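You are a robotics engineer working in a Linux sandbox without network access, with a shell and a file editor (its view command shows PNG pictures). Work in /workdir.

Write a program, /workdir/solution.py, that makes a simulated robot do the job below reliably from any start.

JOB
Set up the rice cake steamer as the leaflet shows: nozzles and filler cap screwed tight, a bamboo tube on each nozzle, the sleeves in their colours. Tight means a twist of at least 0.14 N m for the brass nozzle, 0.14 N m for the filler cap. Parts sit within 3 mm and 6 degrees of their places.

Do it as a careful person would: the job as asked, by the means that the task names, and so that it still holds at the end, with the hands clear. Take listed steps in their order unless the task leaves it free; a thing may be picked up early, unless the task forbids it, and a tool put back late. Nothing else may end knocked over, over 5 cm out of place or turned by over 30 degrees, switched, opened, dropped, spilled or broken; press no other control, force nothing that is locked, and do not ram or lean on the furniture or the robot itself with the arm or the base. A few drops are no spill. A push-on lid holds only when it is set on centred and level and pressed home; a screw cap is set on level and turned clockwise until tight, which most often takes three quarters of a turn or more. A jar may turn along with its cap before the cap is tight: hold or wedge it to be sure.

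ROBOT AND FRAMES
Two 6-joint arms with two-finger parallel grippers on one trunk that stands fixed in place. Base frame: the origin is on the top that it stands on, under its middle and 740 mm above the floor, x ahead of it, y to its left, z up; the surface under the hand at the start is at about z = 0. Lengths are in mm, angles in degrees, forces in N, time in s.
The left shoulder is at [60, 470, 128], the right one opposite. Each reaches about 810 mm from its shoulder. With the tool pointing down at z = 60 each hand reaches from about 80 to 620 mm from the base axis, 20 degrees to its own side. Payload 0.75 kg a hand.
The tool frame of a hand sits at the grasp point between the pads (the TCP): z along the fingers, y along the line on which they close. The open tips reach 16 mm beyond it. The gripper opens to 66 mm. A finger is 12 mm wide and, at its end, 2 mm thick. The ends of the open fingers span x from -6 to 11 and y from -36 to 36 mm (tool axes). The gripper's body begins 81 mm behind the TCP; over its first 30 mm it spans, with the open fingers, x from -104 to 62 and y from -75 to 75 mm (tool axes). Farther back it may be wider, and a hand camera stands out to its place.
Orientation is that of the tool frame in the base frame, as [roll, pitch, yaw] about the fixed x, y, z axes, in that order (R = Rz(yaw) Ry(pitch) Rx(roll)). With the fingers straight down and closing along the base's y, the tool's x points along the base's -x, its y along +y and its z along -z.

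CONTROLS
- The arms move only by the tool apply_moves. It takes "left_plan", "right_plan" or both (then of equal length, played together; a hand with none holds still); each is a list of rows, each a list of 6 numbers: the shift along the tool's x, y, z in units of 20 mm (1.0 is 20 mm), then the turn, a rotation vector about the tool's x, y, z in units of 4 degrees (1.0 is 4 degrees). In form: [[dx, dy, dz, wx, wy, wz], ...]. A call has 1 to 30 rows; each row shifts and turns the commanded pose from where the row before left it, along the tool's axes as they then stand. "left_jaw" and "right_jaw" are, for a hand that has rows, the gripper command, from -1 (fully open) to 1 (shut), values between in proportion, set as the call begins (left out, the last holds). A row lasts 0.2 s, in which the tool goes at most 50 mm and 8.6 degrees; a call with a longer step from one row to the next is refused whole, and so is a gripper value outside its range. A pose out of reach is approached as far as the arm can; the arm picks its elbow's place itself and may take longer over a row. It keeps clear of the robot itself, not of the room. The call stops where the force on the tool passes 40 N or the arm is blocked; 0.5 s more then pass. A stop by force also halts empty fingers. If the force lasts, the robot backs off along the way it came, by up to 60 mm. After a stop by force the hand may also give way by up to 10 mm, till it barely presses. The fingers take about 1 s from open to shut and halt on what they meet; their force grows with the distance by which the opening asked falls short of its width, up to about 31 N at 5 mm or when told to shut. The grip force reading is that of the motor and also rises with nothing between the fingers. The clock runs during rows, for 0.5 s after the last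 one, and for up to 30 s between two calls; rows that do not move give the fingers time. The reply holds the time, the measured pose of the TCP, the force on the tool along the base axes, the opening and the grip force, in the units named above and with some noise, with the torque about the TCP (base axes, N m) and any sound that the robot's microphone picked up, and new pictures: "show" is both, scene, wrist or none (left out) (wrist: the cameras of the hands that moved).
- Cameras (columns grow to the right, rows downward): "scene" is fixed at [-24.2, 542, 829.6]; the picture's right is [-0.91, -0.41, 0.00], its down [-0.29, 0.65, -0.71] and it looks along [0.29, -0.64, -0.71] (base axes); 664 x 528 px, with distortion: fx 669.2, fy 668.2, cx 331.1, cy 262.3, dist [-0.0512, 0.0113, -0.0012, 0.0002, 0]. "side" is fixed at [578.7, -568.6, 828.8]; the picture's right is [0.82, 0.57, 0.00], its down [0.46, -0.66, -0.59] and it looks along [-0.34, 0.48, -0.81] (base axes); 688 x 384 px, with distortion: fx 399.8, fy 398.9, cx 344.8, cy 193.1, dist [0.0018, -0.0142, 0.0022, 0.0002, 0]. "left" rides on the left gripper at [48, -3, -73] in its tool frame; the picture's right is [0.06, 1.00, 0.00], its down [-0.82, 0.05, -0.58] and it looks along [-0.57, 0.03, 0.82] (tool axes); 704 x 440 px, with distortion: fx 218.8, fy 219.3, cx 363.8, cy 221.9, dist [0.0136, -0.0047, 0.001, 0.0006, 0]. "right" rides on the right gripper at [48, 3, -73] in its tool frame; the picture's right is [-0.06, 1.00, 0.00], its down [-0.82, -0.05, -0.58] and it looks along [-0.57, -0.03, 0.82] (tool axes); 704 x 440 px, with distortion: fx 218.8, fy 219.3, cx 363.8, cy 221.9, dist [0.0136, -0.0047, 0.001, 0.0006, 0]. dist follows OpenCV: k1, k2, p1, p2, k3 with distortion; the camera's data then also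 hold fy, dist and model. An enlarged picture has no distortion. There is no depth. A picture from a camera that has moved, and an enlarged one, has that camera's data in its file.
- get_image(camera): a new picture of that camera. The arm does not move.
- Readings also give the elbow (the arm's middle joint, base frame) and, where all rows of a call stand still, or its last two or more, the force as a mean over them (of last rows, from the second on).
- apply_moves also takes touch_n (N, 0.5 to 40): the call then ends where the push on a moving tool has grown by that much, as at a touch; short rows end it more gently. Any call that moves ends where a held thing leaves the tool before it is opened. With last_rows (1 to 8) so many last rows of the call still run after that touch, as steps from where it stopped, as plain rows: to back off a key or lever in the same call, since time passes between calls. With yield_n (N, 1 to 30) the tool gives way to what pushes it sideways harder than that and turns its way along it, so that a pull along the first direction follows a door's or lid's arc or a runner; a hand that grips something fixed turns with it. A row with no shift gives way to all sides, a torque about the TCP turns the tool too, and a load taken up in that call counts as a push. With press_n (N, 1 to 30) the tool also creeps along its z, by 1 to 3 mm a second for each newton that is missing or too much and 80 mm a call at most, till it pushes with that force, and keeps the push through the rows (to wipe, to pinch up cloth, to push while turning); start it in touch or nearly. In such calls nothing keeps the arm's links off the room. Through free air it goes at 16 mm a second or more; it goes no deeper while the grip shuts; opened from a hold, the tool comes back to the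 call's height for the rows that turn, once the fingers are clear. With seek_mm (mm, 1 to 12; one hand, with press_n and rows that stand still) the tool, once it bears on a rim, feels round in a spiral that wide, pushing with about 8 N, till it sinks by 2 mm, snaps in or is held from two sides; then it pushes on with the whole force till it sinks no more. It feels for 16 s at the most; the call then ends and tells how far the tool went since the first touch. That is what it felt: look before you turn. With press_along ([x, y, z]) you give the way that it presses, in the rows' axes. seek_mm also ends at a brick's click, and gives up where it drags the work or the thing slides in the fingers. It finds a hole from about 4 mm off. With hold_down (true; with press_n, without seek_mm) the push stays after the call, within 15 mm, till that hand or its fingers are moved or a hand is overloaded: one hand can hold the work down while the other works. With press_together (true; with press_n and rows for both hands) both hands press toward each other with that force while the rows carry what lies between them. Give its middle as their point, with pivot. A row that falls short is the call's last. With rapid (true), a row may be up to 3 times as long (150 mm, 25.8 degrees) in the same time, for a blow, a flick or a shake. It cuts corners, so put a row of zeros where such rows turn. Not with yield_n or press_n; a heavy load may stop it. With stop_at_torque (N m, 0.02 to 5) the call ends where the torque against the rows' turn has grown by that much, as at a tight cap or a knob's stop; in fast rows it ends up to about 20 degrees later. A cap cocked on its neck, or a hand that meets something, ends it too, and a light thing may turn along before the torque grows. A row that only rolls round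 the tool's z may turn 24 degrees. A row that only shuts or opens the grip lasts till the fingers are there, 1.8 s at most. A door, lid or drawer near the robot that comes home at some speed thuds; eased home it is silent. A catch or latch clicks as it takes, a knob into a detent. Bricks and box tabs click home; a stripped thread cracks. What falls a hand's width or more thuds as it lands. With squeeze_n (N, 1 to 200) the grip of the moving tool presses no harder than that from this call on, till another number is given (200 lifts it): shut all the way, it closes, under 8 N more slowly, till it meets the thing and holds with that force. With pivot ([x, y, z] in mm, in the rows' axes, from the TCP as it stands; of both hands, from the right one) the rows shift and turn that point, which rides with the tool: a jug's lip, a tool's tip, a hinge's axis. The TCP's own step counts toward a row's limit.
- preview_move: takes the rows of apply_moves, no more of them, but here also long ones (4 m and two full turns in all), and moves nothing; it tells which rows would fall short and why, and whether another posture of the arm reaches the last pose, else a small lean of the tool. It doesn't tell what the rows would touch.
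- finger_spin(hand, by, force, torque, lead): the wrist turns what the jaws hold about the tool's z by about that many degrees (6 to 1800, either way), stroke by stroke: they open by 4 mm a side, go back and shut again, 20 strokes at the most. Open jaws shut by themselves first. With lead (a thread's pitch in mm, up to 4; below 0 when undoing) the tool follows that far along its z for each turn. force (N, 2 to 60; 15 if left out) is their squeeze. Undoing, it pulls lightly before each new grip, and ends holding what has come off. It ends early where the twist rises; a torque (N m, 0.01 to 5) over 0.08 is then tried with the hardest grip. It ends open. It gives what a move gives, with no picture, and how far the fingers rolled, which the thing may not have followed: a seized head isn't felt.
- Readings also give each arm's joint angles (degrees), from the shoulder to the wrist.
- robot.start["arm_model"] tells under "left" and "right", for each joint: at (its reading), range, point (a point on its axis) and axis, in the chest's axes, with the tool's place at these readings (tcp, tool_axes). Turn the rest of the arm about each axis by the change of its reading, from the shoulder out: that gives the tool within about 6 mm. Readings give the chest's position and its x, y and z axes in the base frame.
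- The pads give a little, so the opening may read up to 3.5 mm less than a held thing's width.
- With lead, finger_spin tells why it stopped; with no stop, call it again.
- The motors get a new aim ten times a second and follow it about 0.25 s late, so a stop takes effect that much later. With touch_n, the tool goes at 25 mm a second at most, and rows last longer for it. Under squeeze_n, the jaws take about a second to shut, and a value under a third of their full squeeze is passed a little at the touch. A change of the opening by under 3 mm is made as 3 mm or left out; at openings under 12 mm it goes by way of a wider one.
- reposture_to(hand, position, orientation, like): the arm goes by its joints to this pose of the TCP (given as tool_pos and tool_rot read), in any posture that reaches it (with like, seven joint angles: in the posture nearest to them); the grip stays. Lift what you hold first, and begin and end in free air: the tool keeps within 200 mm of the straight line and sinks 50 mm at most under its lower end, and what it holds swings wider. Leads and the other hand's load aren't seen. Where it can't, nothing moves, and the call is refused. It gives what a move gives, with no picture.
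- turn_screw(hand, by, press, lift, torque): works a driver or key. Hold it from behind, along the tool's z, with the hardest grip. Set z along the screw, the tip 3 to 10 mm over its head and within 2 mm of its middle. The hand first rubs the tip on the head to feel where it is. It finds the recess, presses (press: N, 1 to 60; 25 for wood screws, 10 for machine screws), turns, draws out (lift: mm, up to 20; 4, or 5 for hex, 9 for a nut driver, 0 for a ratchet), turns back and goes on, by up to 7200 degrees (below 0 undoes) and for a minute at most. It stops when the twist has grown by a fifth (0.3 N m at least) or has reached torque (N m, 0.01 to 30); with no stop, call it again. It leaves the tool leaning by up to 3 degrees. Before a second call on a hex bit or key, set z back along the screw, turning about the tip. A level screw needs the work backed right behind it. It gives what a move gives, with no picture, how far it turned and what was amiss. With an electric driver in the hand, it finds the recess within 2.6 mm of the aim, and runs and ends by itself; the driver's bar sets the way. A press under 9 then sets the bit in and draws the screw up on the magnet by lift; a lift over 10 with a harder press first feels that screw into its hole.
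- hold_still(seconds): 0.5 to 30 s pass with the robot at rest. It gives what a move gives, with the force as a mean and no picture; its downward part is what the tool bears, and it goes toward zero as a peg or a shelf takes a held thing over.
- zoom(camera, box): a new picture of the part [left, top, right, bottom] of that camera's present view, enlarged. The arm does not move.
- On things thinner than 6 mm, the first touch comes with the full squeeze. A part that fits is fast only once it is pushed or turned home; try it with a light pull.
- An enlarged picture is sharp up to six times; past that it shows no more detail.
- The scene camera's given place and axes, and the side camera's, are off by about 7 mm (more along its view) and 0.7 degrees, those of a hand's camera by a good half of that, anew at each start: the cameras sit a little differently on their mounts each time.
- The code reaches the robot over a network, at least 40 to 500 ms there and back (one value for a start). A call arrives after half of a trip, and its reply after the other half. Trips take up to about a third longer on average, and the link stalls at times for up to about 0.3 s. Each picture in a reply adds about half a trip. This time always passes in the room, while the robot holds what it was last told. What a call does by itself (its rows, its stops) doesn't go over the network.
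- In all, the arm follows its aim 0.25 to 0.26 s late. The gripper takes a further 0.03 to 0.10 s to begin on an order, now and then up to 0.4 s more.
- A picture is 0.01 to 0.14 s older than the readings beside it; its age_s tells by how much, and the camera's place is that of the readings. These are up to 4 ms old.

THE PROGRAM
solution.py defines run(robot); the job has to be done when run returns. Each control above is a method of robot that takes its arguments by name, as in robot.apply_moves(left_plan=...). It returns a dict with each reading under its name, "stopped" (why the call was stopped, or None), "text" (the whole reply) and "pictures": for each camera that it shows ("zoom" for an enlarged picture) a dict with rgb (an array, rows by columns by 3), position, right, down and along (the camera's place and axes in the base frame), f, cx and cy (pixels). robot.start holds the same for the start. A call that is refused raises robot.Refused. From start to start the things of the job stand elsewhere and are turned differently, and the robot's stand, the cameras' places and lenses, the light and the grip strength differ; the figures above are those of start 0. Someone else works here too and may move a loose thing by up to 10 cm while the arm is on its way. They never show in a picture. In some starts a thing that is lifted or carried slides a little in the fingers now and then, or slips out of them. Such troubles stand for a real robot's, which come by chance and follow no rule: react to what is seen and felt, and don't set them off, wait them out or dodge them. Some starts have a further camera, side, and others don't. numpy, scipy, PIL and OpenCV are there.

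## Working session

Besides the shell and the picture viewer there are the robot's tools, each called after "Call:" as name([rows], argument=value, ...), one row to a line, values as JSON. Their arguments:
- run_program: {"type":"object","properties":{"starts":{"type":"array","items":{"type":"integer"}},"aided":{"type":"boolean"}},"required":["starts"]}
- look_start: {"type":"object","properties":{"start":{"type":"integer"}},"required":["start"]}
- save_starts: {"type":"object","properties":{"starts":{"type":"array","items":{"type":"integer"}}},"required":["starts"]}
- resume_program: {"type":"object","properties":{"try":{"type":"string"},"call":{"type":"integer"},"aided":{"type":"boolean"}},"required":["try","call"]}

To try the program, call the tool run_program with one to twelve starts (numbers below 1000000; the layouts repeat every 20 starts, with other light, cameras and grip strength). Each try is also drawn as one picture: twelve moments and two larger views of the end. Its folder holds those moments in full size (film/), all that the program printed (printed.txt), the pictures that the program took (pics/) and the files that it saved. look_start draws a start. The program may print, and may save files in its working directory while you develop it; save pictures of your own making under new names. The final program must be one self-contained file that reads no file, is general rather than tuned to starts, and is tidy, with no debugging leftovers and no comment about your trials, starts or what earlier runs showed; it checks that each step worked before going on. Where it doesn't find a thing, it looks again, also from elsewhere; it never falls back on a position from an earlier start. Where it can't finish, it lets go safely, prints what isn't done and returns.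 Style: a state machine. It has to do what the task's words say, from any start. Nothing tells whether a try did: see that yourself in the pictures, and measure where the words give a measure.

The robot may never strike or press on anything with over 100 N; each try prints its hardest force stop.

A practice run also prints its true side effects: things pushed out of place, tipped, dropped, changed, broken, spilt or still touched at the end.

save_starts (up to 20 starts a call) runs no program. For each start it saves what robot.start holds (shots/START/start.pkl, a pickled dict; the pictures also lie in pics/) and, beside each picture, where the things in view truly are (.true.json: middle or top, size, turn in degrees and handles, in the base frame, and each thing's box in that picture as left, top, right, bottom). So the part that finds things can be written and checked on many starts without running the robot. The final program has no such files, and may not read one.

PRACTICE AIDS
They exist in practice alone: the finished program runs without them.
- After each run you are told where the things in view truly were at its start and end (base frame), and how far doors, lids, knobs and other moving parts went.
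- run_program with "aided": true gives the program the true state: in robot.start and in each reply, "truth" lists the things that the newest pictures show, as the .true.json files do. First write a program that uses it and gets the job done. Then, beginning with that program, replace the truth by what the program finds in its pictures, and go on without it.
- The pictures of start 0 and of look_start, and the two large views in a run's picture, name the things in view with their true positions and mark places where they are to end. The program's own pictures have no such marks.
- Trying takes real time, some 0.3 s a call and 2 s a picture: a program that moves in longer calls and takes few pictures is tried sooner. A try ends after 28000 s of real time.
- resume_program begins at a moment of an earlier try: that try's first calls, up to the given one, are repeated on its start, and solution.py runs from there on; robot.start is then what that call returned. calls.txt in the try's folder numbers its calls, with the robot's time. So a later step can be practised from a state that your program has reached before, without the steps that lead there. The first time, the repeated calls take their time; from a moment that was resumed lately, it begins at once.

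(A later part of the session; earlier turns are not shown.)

View /workdir/v/a.png

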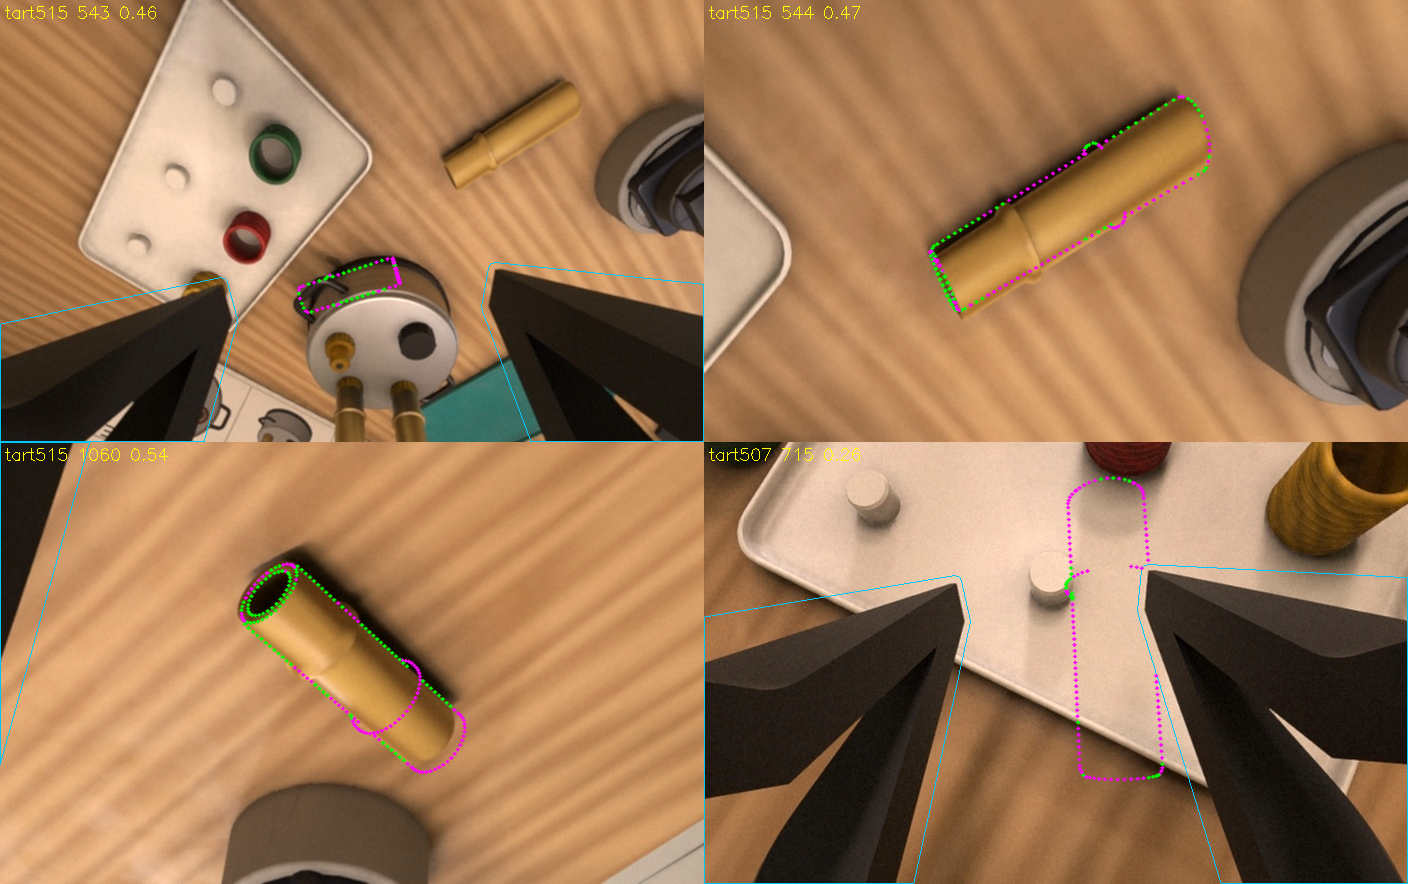

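```bash
cd /workdir && wc -l src/*.py && cat src/00*.py src/10*.py src/20*.py
```

```text
  152 src/10_geometry.py
  306 src/20_fit.py
   78 src/30_shapes.py
  277 src/40_arm.py
  235 src/50_scene.py
  314 src/60_eyes.py
  263 src/70_hands.py
  341 src/80_job.py
 1966 total
"""Sets up the rice cake steamer: filler cap, nozzles, tubes, sleeves.

Lengths are in mm and angles in radians. A pose is a 4 x 4 matrix, in the base frame unless said otherwise.
"""
import itertools
from contextlib import suppress
from dataclasses import dataclass

import cv2
import numpy as np

DEG = np.pi / 180
UP = np.array([0.0, 0.0, 1.0])


class Setback(Exception):
    """A step did not work; it may be tried again."""


class Blocked(Setback):
    """A move ended at the force limit."""


# ---------------------------------------------------------------- geometry

def turn(vector):
    """Rotation matrix of a rotation vector."""
    return cv2.Rodrigues(np.asarray(vector, float))[0]


def turn_of(matrix):
    """Rotation vector of a rotation matrix or pose."""
    return cv2.Rodrigues(np.ascontiguousarray(matrix[:3, :3]))[0].ravel()


def about_y(angle):
    c, s = np.cos(angle), np.sin(angle)
    return np.array([[c, 0, s], [0, 1, 0], [-s, 0, c]])


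def about_z(angle):
    c, s = np.cos(angle), np.sin(angle)
    return np.array([[c, -s, 0], [s, c, 0], [0, 0, 1]])


def pose(rotation=None, position=(0, 0, 0)):
    result = np.eye(4)
    result[:3, 3] = position
    if rotation is not None:
        result[:3, :3] = rotation
    return result


def shift(*position):
    return pose(None, position)


def inverse(frame):
    return pose(frame[:3, :3].T, -frame[:3, :3].T @ frame[:3, 3])


def place(frame, points):
    """Points given in a frame, expressed in that frame's parent."""
    return np.asarray(points, float) @ frame[:3, :3].T + frame[:3, 3]


def nudge(twist, pivot=(0, 0, 0)):
    """The pose that turns by twist[:3] about the pivot and shifts by twist[3:]."""
    rotation = turn(twist[:3])
    return pose(rotation, twist[3:] + pivot - rotation @ pivot)


def twist_of(frame, pivot=(0, 0, 0)):
    return np.r_[turn_of(frame), place(frame, pivot) - pivot]


def unit(vectors):
    return vectors / (np.linalg.norm(vectors, axis=-1, keepdims=True) + 1e-12)


def upright(frame):
    """The nearest pose whose z points straight up."""
    return pose(about_z(heading(frame)), frame[:3, 3])


def aligned(frame, like):
    """The frame, spun about its own z to come nearest to the other."""
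    return frame @ pose(about_z(heading(inverse(frame) @ like)))


def heading(frame):
    return np.arctan2(frame[1, 0] - frame[0, 1], frame[0, 0] + frame[1, 1])


def tilt(frame):
    return np.arccos(np.clip(frame[2, 2], -1, 1))


def is_fallen(frame):
    return tilt(frame) > 15 * DEG


def span(a, b):
    """The distance between two points, seen from above."""
    return np.linalg.norm(a[..., :2] - b[..., :2], axis=-1)


def pointing(azimuth, lean=0.0):
    """Tool orientation: fingers down, leaning toward the azimuth, camera on the other side."""
    return about_z(azimuth) @ about_y(-lean) @ np.diag([-1.0, 1.0, -1.0])


# ---------------------------------------------------------------- arm kinematics

UPPER_ARM = np.array([59.55, 0.0, 300.0])
FOREARM = 300.0
HAND = 199.7
JOINT_LOW = np.array([-172, -100, 20, -150, 12, -172]) * DEG
JOINT_HIGH = np.array([172, 68, 172, 150, 123, 172]) * DEG


def chain(shoulder, joints):
    """Tool pose, and a point on and the direction of each joint's axis."""
    waist = about_z(joints[0])
    forearm = waist @ about_y(joints[1] + joints[2])
    rolled = forearm @ about_z(joints[3])
    hand = rolled @ about_y(joints[4]) @ about_z(joints[5])
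    elbow = shoulder + waist @ about_y(joints[1]) @ UPPER_ARM
    wrist = elbow + forearm[:, 2] * FOREARM
    points = np.array([shoulder, shoulder, elbow, wrist, wrist, wrist])
    axes = np.array([UP, waist[:, 1], waist[:, 1], forearm[:, 2], rolled[:, 1], hand[:, 2]])
    return pose(hand, wrist + hand[:, 2] * HAND), points, axes


def joints_for(shoulder, tool):
    """Elbow-up joint angles for a tool pose; stretched toward it where it is too far."""
    wrist = tool[:3, 3] - tool[:3, 2] * HAND - shoulder
    upper, crank = np.linalg.norm(UPPER_ARM), np.arctan2(UPPER_ARM[0], UPPER_ARM[2])
    bend = np.arccos(np.clip((wrist @ wrist - upper ** 2 - FOREARM ** 2) / (2 * upper * FOREARM), -1, 1))
    waist = np.arctan2(wrist[1], wrist[0])
    pitch = (np.arctan2(np.hypot(*wrist[:2]), wrist[2])
             - np.arctan2(FOREARM * np.sin(bend), upper + FOREARM * np.cos(bend)))
    hand = (about_z(waist) @ about_y(pitch + bend)).T @ tool[:3, :3]
    return np.array([waist, pitch - crank, bend + crank, np.arctan2(hand[1, 2], hand[0, 2]),
                     tilt(hand), np.arctan2(hand[2, 1], -hand[2, 0])])


def strain(joints):
    """How awkward a posture is: stretched, folded, or with the wrist twisted or near its ends."""
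    bend, roll, wrist, spin = np.degrees(joints[2:])
    return (max(0, (62 - bend) / 18) ** 2 + max(0, (bend - 150) / 15) ** 2 + (roll / 70) ** 2
            + max(0, (35 - wrist) / 12) ** 2 + max(0, (wrist - 112) / 10) ** 2 + (spin / 150) ** 2)
# ---------------------------------------------------------------- pictures and outline fitting

# Kinds of edge: the colour direction in which the inner side differs from the outer one.
ANY, BRASS, BORE, DARK, RICE = range(5)
EDGE_COLOURS = unit(np.array([(0, 0, 0), (.45, .15, -.88), (-.8, -.6, 0), (-1, -1, -1), (-.7, -.7, 0)], np.float32))


class View:
    """An undistorted picture with its camera's pose."""

    def __init__(self, picture):
        self.f, self.middle = picture["f"], np.array([picture["cx"], picture["cy"]])
        rgb = picture["rgb"]
        if picture.get("dist") is not None:
            ideal = np.array([[self.f, 0, picture["cx"]], [0, self.f, picture["cy"]], [0, 0, 1]])
            real = ideal.copy()
            real[1, 1] = picture["fy"]
            rgb = cv2.undistort(rgb, real, np.array(picture["dist"]), None, ideal)
        self.image = rgb.astype(np.float32)
        self.size = np.array(rgb.shape[1::-1])
        u, _, v = np.linalg.svd(np.array([picture["right"], picture["down"], picture["along"]]).T)
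        self.pose = pose(u @ v, picture["position"])
        self.masked = np.zeros(rgb.shape[:2], np.uint8)
        self.joints = None
        self.maps = {}

    def pixels(self, local):
        return self.middle + self.f * local[..., :2] / np.maximum(local[..., 2:], 1.0)

    def project(self, points):
        return self.pixels(place(inverse(self.pose), points))

    def rays(self, pixels):
        flat = (np.asarray(pixels, float) - self.middle) / self.f
        return np.concatenate([flat, np.ones(flat.shape[:-1] + (1,))], -1) @ self.pose[:3, :3].T

    def at_height(self, pixels, z):
        rays = self.rays(pixels)
        return self.pose[:3, 3] + rays * (z - self.pose[2, 3]) / np.minimum(rays[..., 2:], -1e-3)

    def shows(self, pixels):
        inside = ((pixels > 3) & (pixels < self.size - 4)).all(-1)
        column, row = np.moveaxis(np.clip(pixels, 0, self.size - 1).astype(int), -1, 0)
        return inside & (self.masked[row, column] == 0)

    def colours(self, pixels):
        grid = pixels.astype(np.float32).reshape(len(pixels), -1, 2)
        found = cv2.remap(self.image, grid, None, cv2.INTER_LINEAR, borderMode=cv2.BORDER_REPLICATE)
        return found.reshape(pixels.shape[:-1] + (3,))

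    def mask(self, points, margin):
        """Leaves the hull of these points out of all fits."""
        hull = cv2.convexHull(np.clip(self.project(points), -2e4, 2e4).astype(np.int32))
        cv2.fillConvexPoly(self.masked, hull, 1)
        cv2.polylines(self.masked, [hull], True, 1, int(2 * margin) + 1)


class Solid:
    """Body of revolution. Its profile of (r, z[, kind of a visible crease]) runs over the top, outward and down."""

    def __init__(self, profile, kind=ANY, hollow=0.0):
        self.rz = np.array([point[:2] for point in profile], float)
        self.creases = [point[2] if len(point) > 2 else None for point in profile]
        self.kind, self.hollow = kind, hollow
        steps = np.diff(self.rz, axis=0)
        self.lengths, self.along = np.linalg.norm(steps, axis=1), unit(steps)
        self.normals = self.along[:, ::-1] * [-1, 1]
        self.radius, self.low, self.high = self.rz[:, 0].max(), self.rz[:, 1].min(), self.rz[:, 1].max()
        wall = [i for i in range(self.rz[:, 1].argmax(), len(steps)) if steps[i, 1] < 0]
        self.wall = np.array([self.rz[i + j] + [0, 2e-3 * j - 1e-3] for i in wall for j in (0, 1)])[::-1]

    def contains(self, points, margin):
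        r, z = np.hypot(points[..., 0], points[..., 1]), points[..., 2]
        within = r < np.interp(z, self.wall[:, 1], self.wall[:, 0]) + margin
        if self.hollow:
            within &= r > self.hollow - margin
        return within & (z > self.low - margin) & (z < self.high + margin)

    def hides(self, points, eye, margin):
        """Which of the points it screens from the eye (all in its own frame)."""
        rays = unit(eye - points)
        a, b = (rays[:, :2] ** 2).sum(1) + 1e-9, (points[:, :2] * rays[:, :2]).sum(1)
        root = b * b - a * ((points[:, :2] ** 2).sum(1) - (self.radius + max(margin, 0)) ** 2)
        half = np.sqrt(np.maximum(root, 0))
        ends = np.array([self.low - margin, self.high + margin])
        levels = (ends - points[:, 2:]) / np.where(abs(rays[:, 2:]) < 1e-6, 1e-6, rays[:, 2:])
        near = np.maximum(np.maximum((-b - half) / a, levels.min(1)), 1.0)
        far = np.minimum(np.minimum((half - b) / a, levels.max(1)), np.linalg.norm(eye - points, axis=1))
        crossed = (root > 0) & (far > near)
        spans = near[crossed, None] + (far - near)[crossed, None] * np.linspace(0.02, 0.98, 20)
        crossed[crossed] = self.contains(points[crossed, None] + spans[..., None] * rays[crossed, None], margin).any(1)
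        return crossed

    def edges(self, eye, step):
        """Points, tangents, outward directions and kinds of the edges that face the eye."""
        found = []
        away, bearing = max(np.hypot(*eye[:2]), 1e-6), np.arctan2(eye[1], eye[0])
        for i in range(1, len(self.rz) - 1):
            r, z = self.rz[i]
            count = int(np.clip(2 * np.pi * r / step, 14, 110))
            out = circle(count, bearing + np.pi / count)
            before, after = (n[0] * (out @ eye - r) + n[1] * (eye[2] - z) > 0 for n in self.normals[i - 1:i + 1])
            rim = (before != after) & (self.along[i] @ self.normals[i - 1] < -1e-6)
            cases = [(rim, self.normals[i - 1] + self.normals[i], self.kind)]
            if self.creases[i] is not None:
                cases.append((before & after, self.along[i - 1] + self.along[i], self.creases[i]))
            for chosen, outward, kind in cases:
                u = out[chosen]
                found.append((u * r + UP * z, u[:, [1, 0, 2]] * [-1, 1, 0], u * outward[0] + UP * outward[1],
                              np.full(len(u), kind)))
        for (r, z), (nr, nz), along, length in zip(self.rz, self.normals, self.along, self.lengths):
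            grazing = (nr * r + nz * (z - eye[2])) / (max(nr, 0.5) * away)
            if nr < 0.5 or length < 0.6 * step or abs(grazing) > 0.97:
                continue
            count = int(max(1, length / step * away / np.hypot(away, eye[2] - z)))
            rz = [r, z] + np.outer((np.arange(count) + 0.5) / count * length, along)
            for side in (1, -1):
                u = circle(1, bearing + side * np.arccos(grazing)).repeat(count, 0)
                found.append((u * rz[:, :1] + UP * rz[:, 1:], u * along[0] + UP * along[1], u * nr + UP * nz,
                              np.full(count, self.kind)))
        return [np.concatenate(column) for column in zip(*found)]


class Wire:
    """Straight dark edges, each given by its two ends and its outward direction."""

    def __init__(self, lines):
        share = np.linspace(0.1, 0.9, 9)[:, None]
        start, end, outward = (np.array(column, float)[:, None] for column in zip(*lines))
        arrays = np.broadcast_arrays(start + (end - start) * share, unit(end - start), outward)
        self.samples = [array.reshape(-1, 3) for array in arrays] + [np.full(len(lines) * len(share), DARK)]

    def edges(self, eye, step):
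        return self.samples

    def hides(self, points, eye, margin):
        return np.zeros(len(points), bool)


def circle(count, phase=0.0):
    angles = phase + np.arange(count) * 2 * np.pi / count
    return np.stack([np.cos(angles), np.sin(angles), np.zeros(count)], 1)


@dataclass
class Fit:
    """A body's pose as a picture shows it; marks rate the edge samples from 0 to 1."""
    pose: np.ndarray
    marks: np.ndarray
    points: np.ndarray
    information: np.ndarray = None

    @property
    def score(self):
        return self.marks.sum() / max(len(self.marks), 20)


def outline(view, body, frame, others=(), spacing=5.0):
    """Visible edge samples of a body, a list of (shape, offset). Others, of (shape, pose), may hide some."""
    local = inverse(view.pose) @ frame
    eye = inverse(local)[:3, 3]
    found = []
    for shape, offset in body:
        points, *rest = shape.edges(eye - offset, spacing * np.linalg.norm(eye - offset) / view.f)
        found.append((points + offset, *rest))
    points, tangents, outward, kinds = (np.concatenate(column) for column in zip(*found))
    seen = view.shows(view.pixels(place(local, points))) & (place(local, points)[:, 2] > 15)
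    for shape, offset in body:
        seen[seen] = ~shape.hides(points[seen] - offset, eye - offset, -0.4)
    for shape, other in others:
        into = inverse(other) @ frame
        seen[seen] = ~shape.hides(place(into, points[seen]), place(into, eye), 1.0)
    points = points[seen]
    pixels, ahead, beside = (view.pixels(place(local, points + 0.01 * way))
                             for way in (0, tangents[seen], outward[seen]))
    normals = unit(ahead - pixels)[:, ::-1] * [1, -1]
    normals *= np.where((normals * (beside - pixels)).sum(1) < 0, -1, 1)[:, None]
    return points, pixels, normals, kinds[seen]


def edge_strength(contrast, brightness):
    return np.tanh(contrast / (4 + 0.14 * brightness))


def nearest_edges(view, pixels, normals, kinds, reach):
    """Offset along each normal of the likeliest edge within reach, and its strength."""
    step, width = (0.5, 1.0) if reach <= 5 else (1.0, 1.5)
    offsets = np.arange(-reach - step, reach + 1.5 * step, step)
    across = (normals[:, ::-1] * [-1, 1])[:, None]
    inner, outer = (sum(view.colours(pixels[:, None] + normals[:, None] * (offsets[:, None] + side) + k * across)
                        for k in (-1.5, 0, 1.5)) / 3 for side in (-width, width))
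    contrast = np.where((kinds == ANY)[:, None], np.linalg.norm(inner - outer, axis=2),
                        np.maximum(((inner - outer) * EDGE_COLOURS[kinds][:, None]).sum(2), 0))
    strength = edge_strength(contrast, (inner + outer).mean(2) / 2)
    peaks = (contrast[:, 1:-1] >= contrast[:, :-2]) & (contrast[:, 1:-1] > contrast[:, 2:])
    merit = (strength + 0.15 * contrast / (contrast.max(1, keepdims=True) + 1e-6))[:, 1:-1]
    merit = merit * peaks * np.exp(-0.5 * (offsets[1:-1] / reach) ** 2)
    rows, best = np.arange(len(pixels)), merit.argmax(1) + 1
    a, b, c = (contrast[rows, best + k] for k in (-1, 0, 1))
    fraction = np.clip(0.5 * (a - c) / np.minimum(a - 2 * b + c, -1e-6), -1, 1)
    return offsets[best] + step * fraction, np.where(merit.max(1) > 0, strength[rows, best], 0)


def refine(view, body, guess, sigma, others=(), pivot=(0, 0, 0), reaches=(8, 5, 3, 2, 2)):
    """Fits a body's outline. Sigma: how far it may turn about the pivot and shift, along its own axes."""
    frame, stiffness = guess, np.diag(1 / np.asarray(sigma, float) ** 2)
    grain = max(1.0, 0.28 * view.f / np.linalg.norm(place(guess, pivot) - view.pose[:3, 3]))
    for reach in np.multiply(reaches, grain):
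        points, pixels, normals, kinds = outline(view, body, frame, others)
        if len(points) < 10:
            return Fit(frame, np.zeros(len(points)), points)
        offsets, strengths = nearest_edges(view, pixels, normals, kinds, reach)
        targets, scale = pixels + normals * offsets[:, None], max(0.5, reach / 4)
        for _ in range(4):
            local = inverse(view.pose) @ frame
            seen = place(local, points)
            errors = ((view.pixels(seen) - targets) * normals).sum(1)
            slopes = np.c_[normals, -(normals * seen[:, :2]).sum(1) / seen[:, 2]] * (view.f / seen[:, 2:])
            slopes = slopes @ local[:3, :3]
            jacobian = np.c_[np.cross(points - pivot, slopes), slopes]
            weights = (strengths / (1 + (errors / scale) ** 2) / (2 * scale)) ** 2
            information = jacobian.T @ (jacobian * weights[:, None])
            pull = jacobian.T @ (weights * errors) + stiffness @ twist_of(inverse(guess) @ frame, pivot)
            frame = frame @ nudge(-np.linalg.solve(information + stiffness, pull), pivot)
    return Fit(frame, strengths / (1 + (errors / (1.2 * grain)) ** 4), points, information)


def edge_map(view, kind, sector):
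    """Where the picture has edges of a kind whose normal lies in a 30 degree sector, at a third of its size."""
    if not view.maps:
        smooth = cv2.GaussianBlur(view.image, (0, 0), 1.2)
        view.maps["slopes"] = [cv2.Sobel(smooth, -1, *order, scale=0.28) for order in ((1, 0), (0, 1))]
        view.maps["brightness"] = smooth.mean(2)
    if (kind, sector) not in view.maps:
        dx, dy = view.maps["slopes"]
        c, s = float(np.cos(sector * 30 * DEG)), float(np.sin(sector * 30 * DEG))
        across, along = -(dx * c + dy * s), dx * s - dy * c
        if kind == ANY:
            contrast = np.sqrt((across * across).sum(2)) - 1.5 * np.sqrt((along * along).sum(2))
        else:
            contrast = across @ EDGE_COLOURS[kind] - 1.5 * abs(along @ EDGE_COLOURS[kind])
        strength = edge_strength(np.maximum(contrast, 0), view.maps["brightness"]).astype(np.float32) ** 2
        strength = cv2.GaussianBlur(cv2.dilate(strength, np.ones((3, 3))), (0, 0), 1.5)
        view.maps[kind, sector] = np.where(view.masked, 0.15, strength)[::3, ::3].astype(np.float32)
    return view.maps[kind, sector]


def peaks_of(votes, count, window=5):
    """The highest local maxima of a map, as (value, column, row)."""
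    tops = np.where(votes == cv2.dilate(votes, np.ones((window, window))), votes, -np.inf)
    best = np.argsort(-tops, axis=None)[:count]
    return [(tops.flat[i], i % votes.shape[1], i // votes.shape[1]) for i in best if np.isfinite(tops.flat[i])]


def slides(view, body, frame, others, reach, axes, count):
    """The poses, up to reach from the frame along two axes, where a body's outline matches best, after their votes."""
    points, _, normals, kinds = outline(view, body, frame, others, spacing=7.0)
    if len(points) < 12:
        return []
    local = place(inverse(view.pose) @ frame, points)
    ticks = np.linspace(-reach, reach, 2 * int(reach * view.f / local[:, 2].mean() / 3) + 3)
    shifts = ticks[None, :, None] * axes[0] + ticks[:, None, None] * axes[1]
    cells = (view.pixels(local + (shifts @ view.pose[:3, :3])[:, :, None]) / 3).astype(np.float32)
    sectors = np.round(np.arctan2(normals[:, 1], normals[:, 0]) / (30 * DEG)).astype(int)
    sectors %= np.where(kinds == ANY, 6, 12)
    votes = np.zeros(cells.shape[:2], np.float32)
    for kind, sector in set(zip(kinds, sectors)):
        chosen = cells[:, :, (kinds == kind) & (sectors == sector)]
        votes += cv2.remap(edge_map(view, kind, sector), chosen.reshape(len(ticks), -1, 2), None, cv2.INTER_LINEAR,
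                           borderValue=0.15).reshape(chosen.shape[:3]).sum(2)
    return [(vote / max(len(points), 20), shift(*shifts[row, column]) @ frame)
            for vote, column, row in peaks_of(votes, count)]


def matches(view, body, guesses, sigma, reach, others=(), pivot=(0, 0, 0), level=True, count=3):
    """Fits within reach (mm) of the guesses, best first: at the same height if level, else at the same distance."""
    candidates, starts = [], []
    for guess in guesses:
        sightline = unit(place(guess, pivot) - view.pose[:3, 3])
        sideways = unit(np.cross(sightline, view.pose[:3, 1]))
        axes = np.eye(3) if level else (sideways, np.cross(sightline, sideways))
        candidates += slides(view, body, guess, others, reach, axes, count)
    for _, frame in sorted(candidates, key=lambda candidate: -candidate[0]):
        if len(starts) < count and all((abs(frame - other) * [60, 60, 60, 1]).max() > 3 for other in starts):
            starts.append(frame)
    fits = [refine(view, body, frame, sigma, others, pivot, (12, 8, 5, 3, 2, 2)) for frame in starts]
    return sorted(fits, key=lambda fit: -fit.score)


def best_of(fits):
    return max(fits, key=lambda fit: fit.score, default=Fit(np.eye(4), np.zeros(0), np.zeros((0, 3))))


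def locate(*arguments, **options):
    return best_of(matches(*arguments, **options))


def colour_of(view, shape, frame, others=()):
    """The middling colour of what shows of a solid."""
    inside = np.concatenate([circle(12) * (r - 2) + UP * z for z in np.linspace(2, shape.high - 2, 6)
                             for r in [np.interp(z, shape.wall[:, 1], shape.wall[:, 0])]])
    points = place(frame, inside)
    seen = view.shows(view.project(points))
    for other, at in others:
        seen &= ~other.hides(place(inverse(at), points), place(inverse(at), view.pose[:3, 3]), 1.0)
    return np.median(view.colours(view.project(points[seen])), axis=0) if seen.any() else np.ones(3)cat: 'src/00*.py': No such file or directory
```

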